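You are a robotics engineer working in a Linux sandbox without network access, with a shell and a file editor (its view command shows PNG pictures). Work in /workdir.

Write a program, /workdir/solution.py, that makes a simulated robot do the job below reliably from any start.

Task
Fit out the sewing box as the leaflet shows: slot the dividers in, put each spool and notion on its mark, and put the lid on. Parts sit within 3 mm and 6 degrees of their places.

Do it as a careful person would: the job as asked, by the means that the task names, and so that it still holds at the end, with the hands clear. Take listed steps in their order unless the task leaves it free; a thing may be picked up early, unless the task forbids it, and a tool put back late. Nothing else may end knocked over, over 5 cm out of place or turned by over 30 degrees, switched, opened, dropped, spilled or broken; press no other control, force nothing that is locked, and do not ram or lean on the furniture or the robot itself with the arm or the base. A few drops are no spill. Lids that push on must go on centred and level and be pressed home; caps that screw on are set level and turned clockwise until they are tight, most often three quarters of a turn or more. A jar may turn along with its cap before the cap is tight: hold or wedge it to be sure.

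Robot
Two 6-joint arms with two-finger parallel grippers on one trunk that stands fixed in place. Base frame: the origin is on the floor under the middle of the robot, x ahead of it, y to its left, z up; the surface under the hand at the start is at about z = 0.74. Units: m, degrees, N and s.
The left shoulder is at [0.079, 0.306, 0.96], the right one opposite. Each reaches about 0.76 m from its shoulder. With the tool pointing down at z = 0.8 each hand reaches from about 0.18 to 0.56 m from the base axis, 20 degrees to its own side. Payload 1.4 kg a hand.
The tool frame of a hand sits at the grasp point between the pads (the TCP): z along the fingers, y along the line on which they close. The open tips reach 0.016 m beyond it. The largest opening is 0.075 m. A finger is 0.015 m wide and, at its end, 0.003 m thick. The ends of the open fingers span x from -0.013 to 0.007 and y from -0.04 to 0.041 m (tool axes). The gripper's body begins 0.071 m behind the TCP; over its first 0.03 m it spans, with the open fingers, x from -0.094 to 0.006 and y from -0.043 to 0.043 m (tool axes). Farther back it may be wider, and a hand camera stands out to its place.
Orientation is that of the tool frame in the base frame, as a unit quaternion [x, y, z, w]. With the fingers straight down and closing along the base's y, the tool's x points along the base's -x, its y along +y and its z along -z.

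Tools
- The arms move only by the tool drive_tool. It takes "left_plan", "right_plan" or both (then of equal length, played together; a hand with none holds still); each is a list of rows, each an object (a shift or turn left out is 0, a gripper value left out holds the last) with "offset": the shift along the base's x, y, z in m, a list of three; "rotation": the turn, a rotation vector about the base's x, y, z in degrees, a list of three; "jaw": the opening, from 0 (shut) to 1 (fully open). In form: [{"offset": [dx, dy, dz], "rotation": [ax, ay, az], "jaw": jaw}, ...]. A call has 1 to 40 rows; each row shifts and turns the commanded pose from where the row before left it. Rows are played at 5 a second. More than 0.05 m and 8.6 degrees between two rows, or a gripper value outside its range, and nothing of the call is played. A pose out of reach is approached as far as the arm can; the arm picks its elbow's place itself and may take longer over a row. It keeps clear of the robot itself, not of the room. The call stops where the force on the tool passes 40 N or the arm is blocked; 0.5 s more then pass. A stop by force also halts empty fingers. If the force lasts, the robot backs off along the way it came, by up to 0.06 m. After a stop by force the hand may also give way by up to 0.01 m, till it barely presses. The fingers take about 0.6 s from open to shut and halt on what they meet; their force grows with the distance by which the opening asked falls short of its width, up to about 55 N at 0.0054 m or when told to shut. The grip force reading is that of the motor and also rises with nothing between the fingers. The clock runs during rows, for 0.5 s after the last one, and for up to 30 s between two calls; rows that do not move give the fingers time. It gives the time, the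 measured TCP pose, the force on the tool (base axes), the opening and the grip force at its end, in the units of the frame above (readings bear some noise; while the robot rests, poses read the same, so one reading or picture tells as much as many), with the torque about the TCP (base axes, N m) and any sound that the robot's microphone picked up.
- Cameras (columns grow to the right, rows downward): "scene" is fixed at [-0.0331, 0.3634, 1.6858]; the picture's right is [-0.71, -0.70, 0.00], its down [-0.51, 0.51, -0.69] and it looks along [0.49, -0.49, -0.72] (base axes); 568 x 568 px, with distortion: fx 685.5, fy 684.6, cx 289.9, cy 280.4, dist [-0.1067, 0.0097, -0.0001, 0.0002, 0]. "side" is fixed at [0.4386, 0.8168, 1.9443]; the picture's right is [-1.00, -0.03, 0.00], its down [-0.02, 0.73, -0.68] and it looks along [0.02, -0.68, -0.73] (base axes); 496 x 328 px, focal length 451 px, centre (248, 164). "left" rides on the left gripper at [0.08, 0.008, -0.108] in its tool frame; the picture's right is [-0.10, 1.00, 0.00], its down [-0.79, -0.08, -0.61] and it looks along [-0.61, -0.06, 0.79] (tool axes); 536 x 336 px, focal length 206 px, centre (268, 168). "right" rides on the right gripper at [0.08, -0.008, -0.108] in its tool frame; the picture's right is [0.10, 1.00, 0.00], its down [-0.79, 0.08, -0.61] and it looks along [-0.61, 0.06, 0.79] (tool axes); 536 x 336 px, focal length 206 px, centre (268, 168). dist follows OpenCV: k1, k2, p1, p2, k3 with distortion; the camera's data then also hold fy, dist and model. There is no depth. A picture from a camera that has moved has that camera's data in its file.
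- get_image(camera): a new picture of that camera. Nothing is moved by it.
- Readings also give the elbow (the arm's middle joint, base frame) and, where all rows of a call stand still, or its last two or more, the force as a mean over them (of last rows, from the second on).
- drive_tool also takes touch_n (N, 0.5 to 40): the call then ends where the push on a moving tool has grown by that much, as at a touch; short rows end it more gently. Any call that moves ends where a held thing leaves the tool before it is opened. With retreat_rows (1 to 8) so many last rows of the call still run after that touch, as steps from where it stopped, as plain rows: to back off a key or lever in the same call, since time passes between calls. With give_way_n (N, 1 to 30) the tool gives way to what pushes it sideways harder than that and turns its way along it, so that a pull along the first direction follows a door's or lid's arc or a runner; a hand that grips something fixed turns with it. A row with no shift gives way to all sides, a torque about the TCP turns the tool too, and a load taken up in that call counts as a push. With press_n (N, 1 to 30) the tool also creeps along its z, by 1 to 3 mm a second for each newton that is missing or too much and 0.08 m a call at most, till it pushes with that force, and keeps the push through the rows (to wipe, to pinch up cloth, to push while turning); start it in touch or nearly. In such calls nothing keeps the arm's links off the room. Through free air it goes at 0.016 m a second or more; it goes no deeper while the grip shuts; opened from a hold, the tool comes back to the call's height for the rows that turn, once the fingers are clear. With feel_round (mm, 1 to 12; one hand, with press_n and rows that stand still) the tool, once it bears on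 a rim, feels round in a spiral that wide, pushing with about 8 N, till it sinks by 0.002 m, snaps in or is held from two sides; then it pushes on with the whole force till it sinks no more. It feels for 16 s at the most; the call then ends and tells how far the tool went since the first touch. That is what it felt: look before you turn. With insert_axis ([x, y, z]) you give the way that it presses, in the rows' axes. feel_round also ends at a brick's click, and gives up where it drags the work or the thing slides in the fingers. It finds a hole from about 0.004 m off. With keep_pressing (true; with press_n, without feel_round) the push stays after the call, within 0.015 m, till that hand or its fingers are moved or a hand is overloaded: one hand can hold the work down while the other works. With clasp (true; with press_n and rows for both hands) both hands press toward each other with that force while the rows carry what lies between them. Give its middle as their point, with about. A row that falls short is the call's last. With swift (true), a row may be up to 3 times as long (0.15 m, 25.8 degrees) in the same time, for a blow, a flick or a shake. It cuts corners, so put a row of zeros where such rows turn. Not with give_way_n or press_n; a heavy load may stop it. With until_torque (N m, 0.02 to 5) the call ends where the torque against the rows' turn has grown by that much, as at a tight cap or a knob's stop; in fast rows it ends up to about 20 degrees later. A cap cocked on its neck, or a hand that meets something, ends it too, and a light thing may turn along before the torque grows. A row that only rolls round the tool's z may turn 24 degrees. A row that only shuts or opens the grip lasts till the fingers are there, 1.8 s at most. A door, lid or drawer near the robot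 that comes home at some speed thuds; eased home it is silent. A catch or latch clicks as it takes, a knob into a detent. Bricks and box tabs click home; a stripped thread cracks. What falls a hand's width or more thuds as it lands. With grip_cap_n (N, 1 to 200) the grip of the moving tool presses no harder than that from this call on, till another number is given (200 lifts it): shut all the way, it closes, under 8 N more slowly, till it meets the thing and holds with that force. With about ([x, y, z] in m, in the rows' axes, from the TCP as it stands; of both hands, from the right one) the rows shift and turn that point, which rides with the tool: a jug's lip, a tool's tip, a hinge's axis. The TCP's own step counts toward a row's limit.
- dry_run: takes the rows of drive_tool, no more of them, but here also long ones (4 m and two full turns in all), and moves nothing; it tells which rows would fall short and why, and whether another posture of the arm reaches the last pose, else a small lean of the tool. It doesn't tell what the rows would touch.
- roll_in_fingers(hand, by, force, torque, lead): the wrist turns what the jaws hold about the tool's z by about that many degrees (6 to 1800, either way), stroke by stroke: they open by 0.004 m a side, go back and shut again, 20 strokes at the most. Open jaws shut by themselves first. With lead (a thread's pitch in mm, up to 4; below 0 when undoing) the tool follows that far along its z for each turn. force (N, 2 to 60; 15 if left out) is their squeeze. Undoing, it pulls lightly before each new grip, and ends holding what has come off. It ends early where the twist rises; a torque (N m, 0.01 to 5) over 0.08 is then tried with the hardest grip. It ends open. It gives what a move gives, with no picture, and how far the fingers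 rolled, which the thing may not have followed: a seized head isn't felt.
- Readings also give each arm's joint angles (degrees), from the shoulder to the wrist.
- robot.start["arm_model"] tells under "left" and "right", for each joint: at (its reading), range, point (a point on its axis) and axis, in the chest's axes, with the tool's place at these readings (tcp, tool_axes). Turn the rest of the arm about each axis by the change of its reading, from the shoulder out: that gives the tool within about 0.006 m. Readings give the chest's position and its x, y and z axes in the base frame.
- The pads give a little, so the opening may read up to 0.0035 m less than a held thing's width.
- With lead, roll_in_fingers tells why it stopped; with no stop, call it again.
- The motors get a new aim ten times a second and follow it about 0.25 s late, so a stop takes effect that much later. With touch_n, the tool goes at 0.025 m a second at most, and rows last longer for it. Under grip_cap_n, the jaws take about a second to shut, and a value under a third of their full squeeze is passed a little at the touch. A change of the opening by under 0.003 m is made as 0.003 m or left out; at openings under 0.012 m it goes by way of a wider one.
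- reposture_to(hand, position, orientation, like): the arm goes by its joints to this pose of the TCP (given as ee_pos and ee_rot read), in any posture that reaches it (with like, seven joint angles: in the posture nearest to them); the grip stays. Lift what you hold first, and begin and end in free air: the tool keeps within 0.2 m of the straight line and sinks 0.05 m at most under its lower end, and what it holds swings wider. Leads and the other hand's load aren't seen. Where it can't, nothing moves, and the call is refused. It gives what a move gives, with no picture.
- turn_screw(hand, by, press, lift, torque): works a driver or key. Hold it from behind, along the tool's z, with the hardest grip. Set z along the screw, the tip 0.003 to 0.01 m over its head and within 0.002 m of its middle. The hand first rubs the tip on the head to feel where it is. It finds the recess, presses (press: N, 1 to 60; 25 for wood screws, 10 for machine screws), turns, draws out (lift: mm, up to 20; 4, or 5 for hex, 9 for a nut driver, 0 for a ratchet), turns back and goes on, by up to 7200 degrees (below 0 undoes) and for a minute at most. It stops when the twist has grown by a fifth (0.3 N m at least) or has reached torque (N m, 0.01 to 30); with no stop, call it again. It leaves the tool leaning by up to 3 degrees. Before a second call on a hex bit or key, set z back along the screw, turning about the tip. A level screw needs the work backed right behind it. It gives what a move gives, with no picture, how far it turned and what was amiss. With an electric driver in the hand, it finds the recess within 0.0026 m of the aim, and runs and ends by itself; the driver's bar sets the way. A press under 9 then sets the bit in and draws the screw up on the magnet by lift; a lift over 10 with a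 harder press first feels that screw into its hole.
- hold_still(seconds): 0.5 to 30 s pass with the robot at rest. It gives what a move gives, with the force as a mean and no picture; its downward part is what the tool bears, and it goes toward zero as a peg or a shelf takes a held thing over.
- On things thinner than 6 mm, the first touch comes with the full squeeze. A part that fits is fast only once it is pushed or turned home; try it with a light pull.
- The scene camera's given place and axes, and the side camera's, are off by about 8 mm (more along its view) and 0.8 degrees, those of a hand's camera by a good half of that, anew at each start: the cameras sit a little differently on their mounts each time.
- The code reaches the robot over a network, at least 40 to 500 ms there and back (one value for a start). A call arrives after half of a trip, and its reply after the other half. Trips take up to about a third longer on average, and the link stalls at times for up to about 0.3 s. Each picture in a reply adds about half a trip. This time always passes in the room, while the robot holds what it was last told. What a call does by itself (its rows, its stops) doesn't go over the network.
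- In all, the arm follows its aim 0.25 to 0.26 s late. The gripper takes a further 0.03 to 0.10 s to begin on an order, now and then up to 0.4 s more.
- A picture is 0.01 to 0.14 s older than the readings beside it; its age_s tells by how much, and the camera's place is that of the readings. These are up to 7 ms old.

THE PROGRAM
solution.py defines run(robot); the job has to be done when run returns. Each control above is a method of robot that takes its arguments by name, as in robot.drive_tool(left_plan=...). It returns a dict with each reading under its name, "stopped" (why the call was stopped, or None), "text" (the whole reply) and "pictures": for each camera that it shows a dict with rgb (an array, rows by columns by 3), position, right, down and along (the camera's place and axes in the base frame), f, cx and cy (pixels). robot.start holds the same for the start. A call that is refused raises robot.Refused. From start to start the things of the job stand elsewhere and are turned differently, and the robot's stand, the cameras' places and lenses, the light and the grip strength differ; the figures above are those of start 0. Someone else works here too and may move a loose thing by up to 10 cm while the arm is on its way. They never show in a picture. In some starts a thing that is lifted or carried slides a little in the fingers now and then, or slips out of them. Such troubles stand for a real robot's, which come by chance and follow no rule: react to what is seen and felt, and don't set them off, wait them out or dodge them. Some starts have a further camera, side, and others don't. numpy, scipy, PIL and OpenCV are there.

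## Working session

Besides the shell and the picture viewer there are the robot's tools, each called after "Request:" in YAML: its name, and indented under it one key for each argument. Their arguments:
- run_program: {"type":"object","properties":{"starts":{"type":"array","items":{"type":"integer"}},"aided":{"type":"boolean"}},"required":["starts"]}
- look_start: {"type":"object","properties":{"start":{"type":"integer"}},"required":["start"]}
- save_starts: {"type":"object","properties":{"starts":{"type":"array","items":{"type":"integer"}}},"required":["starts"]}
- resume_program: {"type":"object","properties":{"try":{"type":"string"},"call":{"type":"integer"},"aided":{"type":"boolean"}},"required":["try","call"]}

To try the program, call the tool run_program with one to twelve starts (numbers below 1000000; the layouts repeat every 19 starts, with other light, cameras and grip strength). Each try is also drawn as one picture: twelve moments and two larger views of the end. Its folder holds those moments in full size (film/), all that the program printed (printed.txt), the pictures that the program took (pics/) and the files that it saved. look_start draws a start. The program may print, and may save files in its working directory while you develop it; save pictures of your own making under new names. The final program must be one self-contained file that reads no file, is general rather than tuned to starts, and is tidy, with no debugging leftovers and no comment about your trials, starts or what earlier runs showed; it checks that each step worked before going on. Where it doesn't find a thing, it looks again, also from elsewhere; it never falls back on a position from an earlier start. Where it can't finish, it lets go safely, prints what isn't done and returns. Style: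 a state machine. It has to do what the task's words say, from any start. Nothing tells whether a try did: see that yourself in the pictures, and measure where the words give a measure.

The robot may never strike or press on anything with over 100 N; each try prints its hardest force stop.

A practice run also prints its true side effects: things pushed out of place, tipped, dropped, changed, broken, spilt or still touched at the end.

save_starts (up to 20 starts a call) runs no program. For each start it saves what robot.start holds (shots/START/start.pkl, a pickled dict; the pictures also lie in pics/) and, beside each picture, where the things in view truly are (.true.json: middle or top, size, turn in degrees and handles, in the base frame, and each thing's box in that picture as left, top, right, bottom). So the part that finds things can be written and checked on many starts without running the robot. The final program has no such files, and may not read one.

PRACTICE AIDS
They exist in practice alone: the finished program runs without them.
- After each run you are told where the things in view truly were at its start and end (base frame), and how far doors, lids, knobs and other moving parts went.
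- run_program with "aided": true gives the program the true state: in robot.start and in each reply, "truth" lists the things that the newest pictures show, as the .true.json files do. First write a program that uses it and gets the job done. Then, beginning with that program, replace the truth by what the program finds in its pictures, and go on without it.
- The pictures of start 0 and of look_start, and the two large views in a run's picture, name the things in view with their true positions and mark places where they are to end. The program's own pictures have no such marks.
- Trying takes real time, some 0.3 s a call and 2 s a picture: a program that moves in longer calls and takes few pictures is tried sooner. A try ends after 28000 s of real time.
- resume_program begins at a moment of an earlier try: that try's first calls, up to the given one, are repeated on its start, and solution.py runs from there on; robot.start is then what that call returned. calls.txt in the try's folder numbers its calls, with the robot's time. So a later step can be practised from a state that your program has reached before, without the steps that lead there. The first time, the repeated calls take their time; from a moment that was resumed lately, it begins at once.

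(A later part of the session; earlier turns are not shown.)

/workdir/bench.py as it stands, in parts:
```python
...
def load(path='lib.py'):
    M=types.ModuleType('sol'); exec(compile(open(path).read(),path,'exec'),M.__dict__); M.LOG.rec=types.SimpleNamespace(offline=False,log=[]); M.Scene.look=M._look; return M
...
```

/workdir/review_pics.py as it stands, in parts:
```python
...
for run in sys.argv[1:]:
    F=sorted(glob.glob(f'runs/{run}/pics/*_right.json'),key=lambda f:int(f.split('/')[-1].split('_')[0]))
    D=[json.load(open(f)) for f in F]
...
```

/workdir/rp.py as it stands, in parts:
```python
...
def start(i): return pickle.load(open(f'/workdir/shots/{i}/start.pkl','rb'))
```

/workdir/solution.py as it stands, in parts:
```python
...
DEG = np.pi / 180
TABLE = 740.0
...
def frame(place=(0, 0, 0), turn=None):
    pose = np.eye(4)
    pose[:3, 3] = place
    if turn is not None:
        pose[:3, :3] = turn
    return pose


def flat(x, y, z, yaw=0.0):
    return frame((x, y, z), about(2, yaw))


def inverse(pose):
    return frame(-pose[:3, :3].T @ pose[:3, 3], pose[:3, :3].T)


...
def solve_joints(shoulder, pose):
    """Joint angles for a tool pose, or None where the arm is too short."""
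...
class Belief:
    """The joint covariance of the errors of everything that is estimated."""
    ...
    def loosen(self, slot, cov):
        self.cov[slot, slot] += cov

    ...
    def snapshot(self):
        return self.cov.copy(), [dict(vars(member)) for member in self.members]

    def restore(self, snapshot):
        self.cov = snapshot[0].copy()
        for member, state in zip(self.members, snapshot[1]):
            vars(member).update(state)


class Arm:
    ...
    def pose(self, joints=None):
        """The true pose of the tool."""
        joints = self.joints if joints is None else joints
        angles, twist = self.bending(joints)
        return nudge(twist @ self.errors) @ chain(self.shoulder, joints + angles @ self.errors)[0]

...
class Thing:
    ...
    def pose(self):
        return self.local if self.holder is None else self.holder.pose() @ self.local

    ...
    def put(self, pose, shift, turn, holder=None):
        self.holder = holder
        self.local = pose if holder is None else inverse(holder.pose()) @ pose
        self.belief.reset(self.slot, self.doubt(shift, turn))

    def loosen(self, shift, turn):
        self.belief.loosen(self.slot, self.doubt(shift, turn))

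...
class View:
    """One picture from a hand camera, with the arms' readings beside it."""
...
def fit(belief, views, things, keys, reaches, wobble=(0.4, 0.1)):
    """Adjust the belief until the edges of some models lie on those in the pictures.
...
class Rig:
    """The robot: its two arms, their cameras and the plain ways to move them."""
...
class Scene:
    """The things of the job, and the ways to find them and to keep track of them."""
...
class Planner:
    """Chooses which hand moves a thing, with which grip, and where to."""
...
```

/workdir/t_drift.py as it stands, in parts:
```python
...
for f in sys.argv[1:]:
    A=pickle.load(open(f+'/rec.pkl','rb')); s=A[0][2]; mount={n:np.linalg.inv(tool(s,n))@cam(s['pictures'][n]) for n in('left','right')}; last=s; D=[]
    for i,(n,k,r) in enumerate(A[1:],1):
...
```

```bash
cd /workdir && sed -n 936,1160p solution.py; grep -n "def is_seated" -A22 solution.py; sed -n 1391,1425p solution.py; cat runs/039_start246/pics/609_right.json
```

```text
class Rig:
    """The robot: its two arms, their cameras and the plain ways to move them."""

    def __init__(self, robot, belief):
        self.robot = robot
        self.arms = [Arm(name, belief, robot.start) for name in ('left', 'right')]
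        self.left, self.right = self.arms

    def other(self, arm):
        return self.left if arm is self.right else self.right

    def picture(self, arm):
        reply = self.robot.get_image(camera=arm.name)
        return View(reply['pictures'][arm.name], arm, self.arms)

    def play(self, paths, widths=None, rest=4, **options):
        """Drive arms through commanded poses and let them rest; false if stopped."""
        paths = {arm: in_rows(arm, path) for arm, path in paths.items()}
        length = max(map(len, paths.values())) + rest
        for first in range(0, length, 40):
            plans, aims = {}, {arm: arm.aim for arm in paths}
            for arm, path in paths.items():
                rows = plans[arm.name + '_plan'] = []
                for k in range(first, min(first + 40, length)):
                    last = aims[arm]
                    aims[arm] = pose = path[k] if k < len(path) else last
                    rows.append({'offset': ((pose[:3, 3] - last[:3, 3]) / 1000).tolist(),
                                 'rotation': (rotvec(pose[:3, :3] @ last[:3, :3].T) / DEG).tolist()})
                if widths and arm in widths:
                    rows[0]['jaw'] = float(np.clip(widths[arm] / FULL_OPEN, 0, 1))
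            try:
                reply = self.robot.drive_tool(**plans, **options)
            except self.robot.Refused:
                return False
            stopped = reply['stopped'] or 'out of reach' in reply['text']
            for arm in self.arms:
                arm.read(reply)
            for arm in paths:
                arm.aim = arm.pose_read(reply) if stopped else aims[arm]
            if stopped:
                return False
        return True

    def travel(self, goals, widths=None, speed=ROW_SHIFT):
        """Take arms up, over everything and down to true poses."""
        paths = {arm: self.route(arm, pose, speed) for arm, pose in goals.items()}
        for arm in goals:
            arm.sag = arm.sag * (arm.held is not None)
        return None not in paths.values() and self.play(paths, widths)

    @staticmethod
    def route(arm, pose, speed):
        load = None if arm.held is None else carry(arm.held.local, arm.held.solid.points)
        here = arm.pose()
        ends = [arm.joints_for(p) for p in (lifted(here, load), lifted(pose, load), pose)]
        if any(joints is None for joints in ends[1:]):
            return None
        first, last, goal = ends
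        first = arm.joints if first is None else first

        def over(share):
            joints = first + share * (last - first)
            true = arm.pose(joints)
            return raised(chain(arm.shoulder, joints)[0], lifted(true, load)[2, 3] - true[2, 3])

        goal = chain(arm.shoulder, goal)[0]
        return (eased(lambda s: between(arm.aim, over(0), s), speed / 1.5) + eased(over, speed)
                + eased(lambda s: between(over(1), goal, s), speed / 1.5))

    def glide(self, arm, poses):
        """Follow true poses closely, leading each joint by its friction and its sag."""
        path, last, lead = [], arm.joints, 0
        for pose in poses:
            joints = arm.joints_for(pose)
            if joints is None:
                return False
            lead, last = np.clip(lead + 1.5 * (joints - last), -FRICTION, FRICTION), joints
            path.append(chain(arm.shoulder, joints + lead + arm.sag)[0])
        if not self.play({arm: path}, rest=3):
            return False
        arm.sag = arm.sag + 0.35 * np.clip(last - arm.joints, -DEG, DEG)
        return True

    def steer(self, arm, pose, speed=12.0):
        """Move straight to a true pose nearby."""
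        start = arm.pose()
        return self.glide(arm, eased(lambda s: between(start, pose, s), speed))

    def relax(self, arm):
        """Stop pressing: bring the command back to where the tool is."""
        start, end = arm.aim, chain(arm.shoulder, arm.joints)[0]
        arm.sag = np.zeros(6)
        return self.play({arm: eased(lambda s: between(start, end, s), 12)}, rest=1)

    def jaws(self, arm, width, force=200):
        return self.play({arm: []}, {arm: width}, rest=4 if width else 6, grip_cap_n=force)

    def go_home(self, arm):
        if np.linalg.norm(arm.pose()[:3, 3] - arm.home[:3, 3]) > 40:
            self.travel({arm: arm.home})


# ------------------------------------------------------------------- scene

WORKPLACE = np.array([[170.0, -700.0], [730.0, 410.0]])
NARROW, WIDE = (8, 5, 3, 2), (20, 14, 10, 7, 5, 3, 2)
# The ways in which a thing may have shifted, as deviations of its place and of its turn.
LOOSE_SHIFTS = [((6, 6, 0.1), (0.1, 0.1, 6)), ((6, 6, 3), (4, 4, 6))]
HELD_SHIFTS = [((8, 0.2, 8), 0.1), ((6, 0.2, 6), (0.5, 8, 0.5))]
TUMBLES = [rotation(about(2, heading * DEG)[:, 0] * tip * DEG) for tip in (0, 20, 42, 66, 90, 120, 150, 180)
           for heading in range(0, 360 if tip % 180 else 1, 30 if 40 < tip < 140 else 45)]


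def turns(count, tip=0.0, span=360):
    """Orientations tipped about y and then turned evenly about the vertical."""
    return [about(2, k * span / count * DEG) @ about(1, tip * DEG) for k in range(count)]


def likeliest(found, count):
    """The poses of the best of some sweeps that differ in their orientation."""
    found, poses = sorted(found, key=lambda guess: -guess[0]), []
    for total, _, pose in found:
        if total > 0.6 * found[0][0] > 0 and len(poses) < count and all(
                np.linalg.norm(rotvec(pose[:3, :3].T @ other[:3, :3])) > 35 * DEG for other in poses):
            poses.append(pose)
    return poses


class Scene:
    """The things of the job, and the ways to find them and to keep track of them."""

    def __init__(self, rig, belief):
        self.rig, self.belief = rig, belief
        stands, topples = turns(1), turns(16, 90) + turns(1, 180)
        flats = [turn @ about(0, np.pi / 2) for turn in turns(36)]
        self.board = Thing('board', BOARD, belief)
        self.box = Thing('box', BOX, belief, 'liner walnut', turns(36), 0.56, 4.0)
        self.lid = Thing('lid', LID, belief, 'patch walnut', turns(18, span=180))
        self.rack = Thing('rack', RACK, belief, 'beech', turns(36))
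        slats = {'long': LONG_DIVIDER, 'first short': SHORT_DIVIDER, 'second short': SHORT_DIVIDER}
        self.dividers = [Thing(name + ' divider', solid, belief, 'beech', flats + turns(18, span=180), 0.4)
                         for name, solid in slats.items()]
        for divider, (_, y) in zip(self.dividers, RACK_ROWS):
            divider.local, divider.holder = frame((0, y, 4)), self.rack
            belief.reset(divider.slot, spread((3, 1, 0.5), (1.5, 0.5, 1)))
        self.spools = {colour: Thing(colour + ' spool', spool(colour), belief, colour,
                                     stands + turns(8, 90, 180)) for colour in PEG_X}
        self.needles = Thing('needle case', NEEDLE_CASE, belief, 'purple', stands + topples)
        self.thimble = Thing('thimble', THIMBLE, belief, 'brass', stands + topples, 0.35)
        self.tin = Thing('pin tin', TIN, belief, 'green', stands + topples)
        self.tape = Thing('measuring tape', TAPE, belief, 'tape', stands + turns(8, 90, 180))
        self.cushion = Thing('pincushion', CUSHION, belief, 'red', stands + topples, 0.3)
        self.small = [self.cushion, self.tin, self.tape, *self.spools.values(), self.needles,
                      self.thimble]
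        self.all = [self.board, self.box, self.lid, self.rack, *self.dividers, *self.small]
        self.fingers = [(arm, k) for arm in rig.arms for k in (0, 1)]

    def known(self):
        return [thing for thing in self.all if thing.local is not None
                and (not isinstance(thing.holder, Thing) or thing.holder.local is not None)]

    def ground(self, points, with_box=True):
        """Height of the table, the board, the rack or the box's floor under each point."""
        heights = np.full(len(points), TABLE)
        for thing, level in [(self.board, 8), (self.rack, 13)] + [(self.box, FLOOR)] * with_box:
            if thing.local is not None and thing.holder is None:
                inside = (abs(carry(inverse(thing.local), points)[:, :2]) < thing.solid.high[:2]).all(1)
                heights[inside] = np.maximum(heights[inside], thing.local[2, 3] + level)
        return heights

    def rested(self, solid, place, turn):
        """The pose of a solid that is let down with its middle over a place."""
        pose = frame((*place[:2], TABLE), turn) @ frame(-solid.middle)
        points = carry(pose, solid.points)
        return shifted(pose, UP * (self.ground(points) - points[:, 2]).max())

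    def over_box(self, points):
        """Which points are over the box, once it is being fitted out."""
        if self.box.local is None or self.dividers[0].holder is self.rack:
            return np.zeros(points.shape[:-1], bool)
        return (abs(carry(inverse(self.box.pose()), points)[..., :2]) < BOX.high[:2] + 8).all(-1)

    def intrusion(self, thing):
        """The share of a thing that would be inside other things."""
        points = carry(thing.pose(), thing.solid.points)
        return np.any([other.solid.distance(carry(inverse(other.pose()), points)) < -1.5
                       for other in self.known() if other is not thing], 0).mean()

    def edge_near(self, place, reach):
        """The outward direction of the board's edge, if it is within reach of a place."""
        local = carry(inverse(self.board.local), np.r_[place[:2], TABLE])[:2]
        beyond = abs(local) - BOARD.high[:2]
        axis = beyond.argmax()
        if abs(beyond[axis]) < reach:
            return self.board.local[:3, axis] * np.sign(local[axis])
        return None

    def find_board(self, views):
        """Calibrate both arms on the board's edges; gives the share of them that was found."""
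        green = []
        for view in views:
            pixels = view.grid(4)
            tones = tone(view.rgb[pixels[:, 1], pixels[:, 0]])
            pixels = pixels[(tones[:, 1] < -0.2) & (tones[:, 2] < -0.05) & (tones[:, 2] > tones[:, 1])]
            green.append(view.on_level(pixels[view.rays(pixels)[:, 2] < -0.6], TABLE + 8))
        green = np.vstack(green)
        if len(green) < 100:
            return 0.0
        middle = np.percentile(green[:, 0], 3) + BOARD.high[0], np.percentile(green[:, 1], [0.5, 99.5]).mean()
        self.board.put(flat(*middle, TABLE), (30, 40, 0.1), (0.02, 0.02, 2))
        return fit(self.belief, views, [self.board], [self.board, *self.fingers],
                   (60, 45, 30, 20, 12, 7, 4, 2), (0.8, 0.2))[self.board][1]

    def hints(self, thing, views, count=4):
        """The places where the pictures show most of a thing's colour unexplained, at any height."""
        cells = np.mgrid[WORKPLACE[0, 0]:WORKPLACE[1, 0]:5, WORKPLACE[0, 1]:WORKPLACE[1, 1]:5]
        paints = np.array([PAINTS.index(paint) for paint in thing.paints.split()])[:, None, None]
        layers = []
        for height in (82, 70, 58, 46, 34, 10, 22) if thing in self.small else (22,):
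            points = np.dstack([*cells, np.full_like(cells[0], TABLE + height)])
            votes, voters = 0, 0.5
            for view in views:
                gain, seen = view.gain(points, (TONE_UP[paints] + TONE_SIDE[paints]) / 2, paints, 15)
                votes, voters = votes + np.maximum(gain.max(0) - 0.5, 0), voters + seen
            votes = votes / voters * (self.over_box(points) | (height < 50))
2080:    def is_seated(self, thing, slack=0.0):
2081-        """Whether a thing is seen to be at its place in the box."""
2082-        if thing not in self.scene.known() or self.scene.box.local is None:
2083-            return False
2084-        pose = inverse(self.scene.box.pose() @ self.planner.seats[thing].pose) @ thing.pose()
2085-        shift = carry(pose, thing.solid.middle) - thing.solid.middle
2086-        lean = lean_of(pose)
2087-        if self.planner.reversible(thing):
2088-            lean = min(lean, np.pi - lean)
2089-        if thing in self.scene.small:
2090-            return np.linalg.norm(shift) < 1.8 + slack and lean < (4 + 2 * slack) * DEG
2091-        highest = shift[2] + abs(pose[2, :2]) @ thing.solid.high[:2]
2092-        # The slots and the lip guide what is down in them, so the height tells the most.
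2093-        aside = 4 if thing is self.scene.lid else 2.5
2094-        return (np.linalg.norm(shift[:2]) < aside + slack / 2 and shift[2] < 2.2 + slack
2095-                and highest < 3.2 + slack and lean < 5 * DEG and abs(pose[0, 1]) < 3 * DEG)
2096-
2097-    # -- states
2098-
2099-    def survey(self):
2100-        """Calibrate the arms on the board and find all things."""
2101-        views = []
2102-        for number, poses in enumerate(SURVEY):
class Planner:
    """Chooses which hand moves a thing, with which grip, and where to."""

    def __init__(self, scene):
        self.scene, self.arms = scene, scene.rig.arms
        self.stations = []
        self.failures = []
        long, first, second = scene.dividers
        self.seats = {
            long: Seat(flat(0, 0, FLOOR), 27.5, (1.0, 0.6), 200),
            first: Seat(flat(-CROSS_X, 0, FLOOR, np.pi / 2), 27.5, (1.0, 0.6), 200),
            second: Seat(flat(CROSS_X, 0, FLOOR, np.pi / 2), 27.5, (1.0, 0.6), 200),
            **{thing: Seat(flat(PEG_X[colour], ROW_Y, FLOOR), 30, (0.8, 0.8), 25)
               for colour, thing in scene.spools.items()},
            scene.needles: Seat(flat(NEEDLES_X, ROW_Y, FLOOR), 19.5, (0.8, 0.8), 20),
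            scene.thimble: Seat(flat(THIMBLE_X, ROW_Y, FLOOR), 20, (1.0, 1.0), 15),
            scene.tin: Seat(flat(71.3, -33.5, FLOOR), 28, (2.0, 2.0), 20),
            scene.tape: Seat(flat(0, -33.5, FLOOR), 28, (2.0, 2.0), 20),
            scene.cushion: Seat(flat(-71.3, -33.5, FLOOR), 28, (2.0, 2.0), 15),
            scene.lid: Seat(flat(0, 0, SHOULDER), LIP - SHOULDER, (0.7, 0.7), 200)}
        # Height and diameter at which the round things are held.
        self.waists = {**dict.fromkeys(scene.spools.values(), (37, 28.8)),
                       scene.needles: (38, 16.4), scene.thimble: (14.5, 16), scene.tin: (35, 39),
                       scene.tape: (14, 38), scene.cushion: (23, 46)}

    # -- grips and poses

    def grips(self, thing):
        """The ways to hold a thing that stands, up to its symmetry."""
        scene, tilts = self.scene, (8, 18, 28, 36, 44)
        if thing is scene.box:
            walls = [((109 * s, y, 23), 90 * t, abs(y) / 60 + 0.3)
                     for s in (-1, 1) for t in (-1, 1) for y in (-40, -28, 28, 40)]
            walls += [((x, 69 * s, 23), 90 + 90 * t, abs(x) / 60)
                      for s in (-1, 1) for t in (-1, 1) for x in (-65, 0, 65)]
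{"position": [0.2191, -0.0031, 0.9465], "right": [-0.1037, 0.9938, 0.0401], "down": [0.7949, 0.0586, 0.6038], "along": [0.5977, 0.0945, -0.7961], "f": 206.4, "cx": 268.0, "cy": 168.0, "age_s": 0.044}
```

```bash
cd /workdir && cat > measure_end.py <<'E'
"""Offline: parts' places relative to the box, from the two last open-box pictures."""
import sys,glob,json,numpy as np,cv2,rp,solution as S
from solution import *
class R: pass
def measure(run,ids=None):
    F=sorted(glob.glob(f'runs/{run}/pics/*_right.json'),key=lambda f:int(f.split('/')[-1].split('_')[0]))
    D=[json.load(open(f)) for f in F]
    hd=lambda d: np.degrees(np.arctan2(d['along'][1],d['along'][0]))
    high=lambda d: abs(d['position'][2]-0.945)<0.03 and abs(d['along'][2]+0.8)<0.1
    K=[k for k in range(len(D)-1) if high(D[k]) and high(D[k+1]) and abs(hd(D[k+1])-hd(D[k])-70)<15 and abs(hd(D[k]))<20 and D[k]['position'][0]<0.3]
    k=K[-1]
    r=R(); r.start=rp.start(0)
    b=Belief(); rig=Rig(r,b); sc=Scene(rig,b); pl=Planner(sc); arm=rig.right
    arm.errors=arm.errors*0
    views=[]
    for f,d in zip(F[k:k+2],D[k:k+2]):
        cam=frame(1000*np.array(d['position']),Rotation.from_matrix(np.array([d['right'],d['down'],d['along']]).T).as_matrix())
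        arm.joints=solve_joints(arm.shoulder,cam@inverse(arm.mount)); arm.width=75
        views.append(View(dict(d,rgb=cv2.imread(f.replace('.json','.png'))[:,:,::-1]),arm,[arm]))
    parts=[t for t in pl.seats if t is not sc.lid]
    mid=np.mean([v.tools[arm][:3,3] for v in views],0)
    best=None; snap=b.snapshot()
    for yaw in (90,-90):
      for dx,dy in ((0,0),(-15,0),(15,0),(0,15),(0,-15)):
        b.restore(snap)
        for v in views: v.wobble=np.zeros(6); v.cast=None
        sc.box.put(flat(mid[0]+dx,mid[1]+dy,TABLE,yaw*DEG),(15,15,3),(1,1,5))
        for t in parts: t.put(sc.box.pose()@pl.seats[t].pose,0.05,0.05,sc.box)
        q=fit(b,views,[sc.box]+parts,[sc.box]+parts,(30,20,14,10,7,5,3,2),(4,1.5))
        s=sum(c*g for c,g in q.values())
        if best is None or s>best[0]: best=(s,b.snapshot(),[v.wobble.copy() for v in views])
    b.restore(best[1])
    for v,w in zip(views,best[2]): v.wobble=w
    for t in sc.small: t.loosen((3,3,0.1),(0.3,0.3,0.1))
    q=fit(b,views,[sc.box]+parts,[sc.box]+parts,(7,5,3,3,2,2),(4,1.5))
    out=[]
    for t in sc.small:
        p=inverse(pl.seats[t].pose)@t.local
        out.append(f'{t.name[:7]} {np.hypot(*p[:2,3]):.1f}({q[t][1]:.2f})')
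    c=(inverse(pl.seats[sc.cushion].pose)@sc.cushion.local)[:2,3]
    print(run[-3:],F[k].split('/')[-1][:3],f'box {q[sc.box][1]:.2f}',' '.join(out),'cush',np.round(c,1),flush=True)
for run in sys.argv[1:]: measure(run)
E
export OMP_NUM_THREADS=1; for s in 240 241 242 243 244 245 246 247 248 249; do python measure_end.py 039_start$s 2>&1 | tail -3 & done; wait
```

```text
247 507 box 0.76 pincush 1.6(0.57) pin tin 0.9(0.92) measuri 0.9(0.68) yellow  0.8(0.88) pink sp 0.4(0.78) blue sp 0.1(0.60) teal sp 0.7(0.86) needle  0.8(0.88) thimble 0.8(0.79) cush [ 1.5 -0.4]
248 607 box 0.72 pincush 0.7(0.71) pin tin 1.1(0.90) measuri 0.4(0.59) yellow  0.9(0.87) pink sp 0.8(0.84) blue sp 0.6(0.69) teal sp 0.6(0.85) needle  1.0(0.79) thimble 0.4(0.63) cush [ 0.7 -0. ]
240 593 box 0.77 pincush 0.5(0.58) pin tin 0.8(0.90) measuri 0.9(0.71) yellow  0.3(0.74) pink sp 0.8(0.87) blue sp 0.5(0.92) teal sp 0.6(0.80) needle  1.0(0.85) thimble 1.1(0.61) cush [-0.5  0.1]
242 628 box 0.70 pincush 0.3(0.62) pin tin 1.8(0.90) measuri 0.6(0.84) yellow  0.7(0.77) pink sp 0.8(0.76) blue sp 0.8(0.66) teal sp 0.8(0.90) needle  0.9(0.69) thimble 0.4(0.73) cush [ 0.2 -0.2]
246 609 box 0.74 pincush 1.1(0.57) pin tin 0.2(0.91) measuri 0.5(0.78) yellow  0.8(0.68) pink sp 0.1(0.73) blue sp 0.2(0.84) teal sp 0.6(0.73) needle  0.6(0.77) thimble 0.5(0.61) cush [-0.6 -0.9]
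245 536 box 0.73 pincush 1.1(0.63) pin tin 0.6(0.90) measuri 0.8(0.66) yellow  0.2(0.78) pink sp 0.6(0.81) blue sp 1.0(0.85) teal sp 1.1(0.92) needle  0.6(0.87) thimble 0.4(0.77) cush [0.9 0.6]
244 563 box 0.72 pincush 0.6(0.67) pin tin 0.6(0.90) measuri 0.3(0.60) yellow  1.0(0.83) pink sp 0.6(0.84) blue sp 0.2(0.72) teal sp 0.7(0.82) needle  0.5(0.84) thimble 1.1(0.73) cush [0.6 0. ]
249 445 box 0.67 pincush 0.7(0.58) pin tin 0.8(0.88) measuri 0.7(0.86) yellow  0.9(0.75) pink sp 0.2(0.69) blue sp 0.7(0.60) teal sp 0.6(0.87) needle  0.4(0.81) thimble 0.6(0.51) cush [0.3 0.6]
241 546 box 0.73 pincush 1.4(0.63) pin tin 1.0(0.90) measuri 0.8(0.89) yellow  0.7(0.74) pink sp 0.6(0.70) blue sp 0.7(0.95) teal sp 0.3(0.73) needle  0.9(0.77) thimble 1.0(0.46) cush [ 0.6 -1.3]
243 556 box 0.76 pincush 1.3(0.62) pin tin 0.4(0.90) measuri 0.5(0.65) yellow  0.8(0.84) pink sp 0.7(0.78) blue sp 0.4(0.66) teal sp 0.6(0.94) needle  0.7(0.84) thimble 0.9(0.89) cush [-1.   0.7]
```

```bash
cd /workdir && python - <<'E'
import json,glob
f=sorted(glob.glob('shots/0/pics/*scene.true.json')+glob.glob('shots/0/*scene.true.json'))[0]
d=json.load(open(f)); 
L=d if isinstance(d,list) else d.get('things',d)
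for t in L: print(t)
E
ls *.py *.sh; cat build.sh final.sh; ls -la runs/*/rec.pkl | awk '{print $9}' | sed 's/runs\///; s/\/rec.pkl//' | tr '\n' ' '; ls runs/039_start246/film
```

```text
{'name': 'sewing box', 'centre': [0.622, -0.313, 0.766], 'size': [0.226, 0.146, 0.036], 'yaw': 93.0, 'tilt': 0, 'foot_top_z': [0.748, 0.784], 'box': [226, 211, 359, 318]}
{'name': 'long divider', 'centre': [0.638, -0.04, 0.766], 'size': [0.209, 0.004, 0.028], 'yaw': 0.0, 'tilt': 0, 'foot_top_z': [0.752, 0.78], 'box': [141, 296, 219, 372]}
{'name': 'short divider', 'centre': [0.638, 0.002, 0.766], 'size': [0.129, 0.004, 0.028], 'yaw': 0.0, 'tilt': 0, 'foot_top_z': [0.752, 0.78], 'box': [135, 321, 184, 373]}
{'name': 'short divider', 'centre': [0.638, 0.044, 0.766], 'size': [0.129, 0.004, 0.028], 'yaw': 0.0, 'tilt': 0, 'foot_top_z': [0.752, 0.78], 'box': [116, 333, 164, 387]}
{'name': 'teal wooden spool', 'centre': [0.452, -0.135, 0.77], 'size': [0.028, 0.028, 0.045], 'yaw': 177.0, 'tilt': 0, 'foot_top_z': [0.748, 0.793], 'box': [284, 346, 301, 377]}
{'name': 'blue wooden spool', 'centre': [0.414, -0.019, 0.754], 'size': [0.028, 0.028, 0.045], 'yaw': 90.0, 'tilt': 90, 'foot_top_z': [0.735, 0.773], 'box': [241, 407, 274, 439]}
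{'name': 'pink wooden spool', 'centre': [0.515, 0.059, 0.77], 'size': [0.028, 0.028, 0.045], 'yaw': -110.0, 'tilt': 0, 'foot_top_z': [0.748, 0.793], 'box': [167, 392, 189, 423]}
{'name': 'yellow wooden spool', 'centre': [0.328, -0.293, 0.762], 'size': [0.028, 0.028, 0.045], 'yaw': 59.0, 'tilt': 0, 'foot_top_z': [0.74, 0.785], 'box': [400, 338, 420, 368]}
{'name': 'brass thimble', 'centre': [0.498, -0.097, 0.76], 'size': [0.018, 0.018, 0.024], 'yaw': -151.0, 'tilt': 0, 'foot_top_z': [0.748, 0.772], 'box': [252, 356, 263, 371]}
{'name': 'needle case', 'centre': [0.408, -0.144, 0.763], 'size': [0.017, 0.017, 0.047], 'yaw': 60.0, 'tilt': 0, 'foot_top_z': [0.74, 0.787], 'box': [310, 364, 320, 388]}
{'name': 'red pincushion', 'centre': [0.424, 0.06, 0.765], 'size': [0.047, 0.047, 0.042], 'yaw': 82.0, 'tilt': 13, 'foot_top_z': [0.738, 0.792], 'box': [199, 429, 231, 464]}
{'name': 'rolled measuring tape', 'centre': [0.435, -0.303, 0.755], 'size': [0.038, 0.038, 0.019], 'yaw': -90.0, 'tilt': 19, 'foot_top_z': [0.74, 0.77], 'box': [353, 307, 377, 331]}
{'name': 'safety pin tin', 'centre': [0.477, -0.492, 0.769], 'size': [0.04, 0.04, 0.043], 'yaw': 65.0, 'tilt': 0, 'foot_top_z': [0.748, 0.791], 'box': [402, 253, 422, 265]}
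{'name': 'sewing box lid', 'centre': [0.633, -0.528, 0.776], 'size': [0.226, 0.146, 0.057], 'yaw': 0.0, 'tilt': 0, 'foot_top_z': [0.748, 0.805], 'box': [301, 164, 392, 239]}
{'name': 'caddy', 'centre': [0.51, 0.556, 0.771], 'size': [0.25, 0.315, 0.062], 'yaw': -90.0, 'tilt': 0, 'foot_top_z': [0.74, 0.802]}
{'name': 'green project board', 'centre': [0.598, -0.228, 0.744], 'size': [0.8, 0.31, 0.008], 'yaw': -90.0, 'tilt': 0, 'foot_top_z': [0.74, 0.748], 'box': [42, 203, 431, 492]}
ak.py
b_cls.py
b_depth.py
b_doubt.py
b_gain.py
b_hand.py
b_lid.py
b_load.py
b_match.py
b_res.py
b_rest.py
b_seq.py
b_show.py
b_side.py
b_size.py
b_tilt.py
b_tilt2.py
b_var.py
b_view.py
b_view2.py
b_view3.py
bbox.py
bdiv.py
bench.py
bench_make.py
brief.py
build.sh
bundle.py
calls.py
dev.py
dims.py
ds.py
ex_lib.py
f_all.py
f_body.py
f_dims.py
f_ff.py
f_fing.py
f_fric.py
f_fric2.py
f_fric3.py
f_fric4.py
f_fric5.py
f_intr.py
f_intr2.py
f_k1.py
f_k2.py
f_k3.py
f_k4.py
f_kin.py
f_pal.py
f_pal2.py
f_small.py
final.sh
flow.py
geo.py
hook_box.py
hook_drop.py
hook_rack.py
lib.py
measure_end.py
mont.py
rerun.py
review_pics.py
rp.py
show.py
solution.py
stuck_make.py
sub.py
t1.py
t_cal.py
t_drift.py
t_find.py
t_flip.py
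t_floor.py
t_leaf.py
t_leaf2.py
t_leaf3.py
t_leaf4.py
t_margin.py
t_n.py
t_plan.py
t_plan2.py
t_q.py
t_self.py
t_stuck.py
t_stuck2.py
t_trunk.py
t_zoom.py
tools.py
vis0.py
x_box.py
x_dith.py
x_survey.py
#!/bin/bash
# build.sh [extra python line]  -> lib.py and solution.py (with the dev wrapper)
cd /workdir
cat src/s0_geom.py src/s1a_paint.py src/s1_solid.py src/s[2-8]_*.py dev.py > lib.py
cp lib.py solution.py; [ -n "$1" ] && echo "$1" >> solution.py; true
#!/bin/bash
# final.sh -> solution.py without any development lines
cd /workdir
cat src/s0_geom.py src/s1a_paint.py src/s1_solid.py src/s[2-8]_*.py | grep -v '# DEV$' > solution.py
008_start2 009_start0 009_start10 009_start13 009_start16 009_start18 009_start3 009_start6 010_start0 011_start3 012_start0 014_start2 015_start0 015_start1 015_start2 015_start5 016_start16 016_start17 016_start3 016_start4 017_start12 017_start13 017_start14 017_start15 017_start18 017_start9 018_start10 018_start11 018_start32 018_start34 018_start6 018_start8 019_start44 019_start46 019_start57 019_start60 024_start2 024_start7 025_start10 025_start2 025_start7 026_start2 026_start7 028_start204 029_start201 029_start204 029_start206 029_start207 029_start208 029_start209 030_start201 030_start208 031_start210 031_start211 031_start212 031_start213 031_start214 031_start215 031_start216 031_start217 031_start218 031_start219 032_start212 032_start214 033_start212 033_start214 034_start220 034_start221 034_start222 034_start223 034_start224 034_start225 034_start226 034_start227 034_start228 034_start229 036_start237 037_start230 037_start231 037_start237 038_start221 038_start226 038_start227 00_0s.png
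01_63s.png
02_106s.png
03_145s.png
04_213s.png
05_307s.png
06_432s.png
07_614s.png
08_841s.png
09_982s.png
10_1148s.png
11_1288s.png
```

```bash
cd /workdir && md5sum solution.py runs/039_start24*/solution.py | awk '{print $1}' | uniq -c; python -m py_compile solution.py && echo compiles; grep -nE "open\(|pickle|imwrite|imread|truth|# DEV|json" solution.py; grep -nE "^(import|from) " solution.py; grep -H "" runs/039_start24*/printed.txt
```

```text
     11 2f21867d529c8e451778d98710224434
compiles
8:import copy
9:import enum
10:import itertools
11:from collections import Counter, namedtuple
13:import cv2
14:import numpy as np
15:from scipy.linalg import block_diag
16:from scipy.spatial import ConvexHull
17:from scipy.spatial.transform import Rotation
runs/039_start240/printed.txt:The sewing box is fitted out and closed.
runs/039_start241/printed.txt:The sewing box is fitted out and closed.
runs/039_start242/printed.txt:The sewing box is fitted out and closed.
runs/039_start243/printed.txt:The sewing box is fitted out and closed.
runs/039_start244/printed.txt:The pin tin slipped out of the fingers.
runs/039_start244/printed.txt:The measuring tape slipped out of the fingers.
runs/039_start244/printed.txt:The sewing box is fitted out and closed.
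runs/039_start245/printed.txt:The sewing box is fitted out and closed.
runs/039_start246/printed.txt:The sewing box is fitted out and closed.
runs/039_start247/printed.txt:The sewing box is fitted out and closed.
runs/039_start248/printed.txt:The sewing box is fitted out and closed.
runs/039_start249/printed.txt:The sewing box is fitted out and closed.
```

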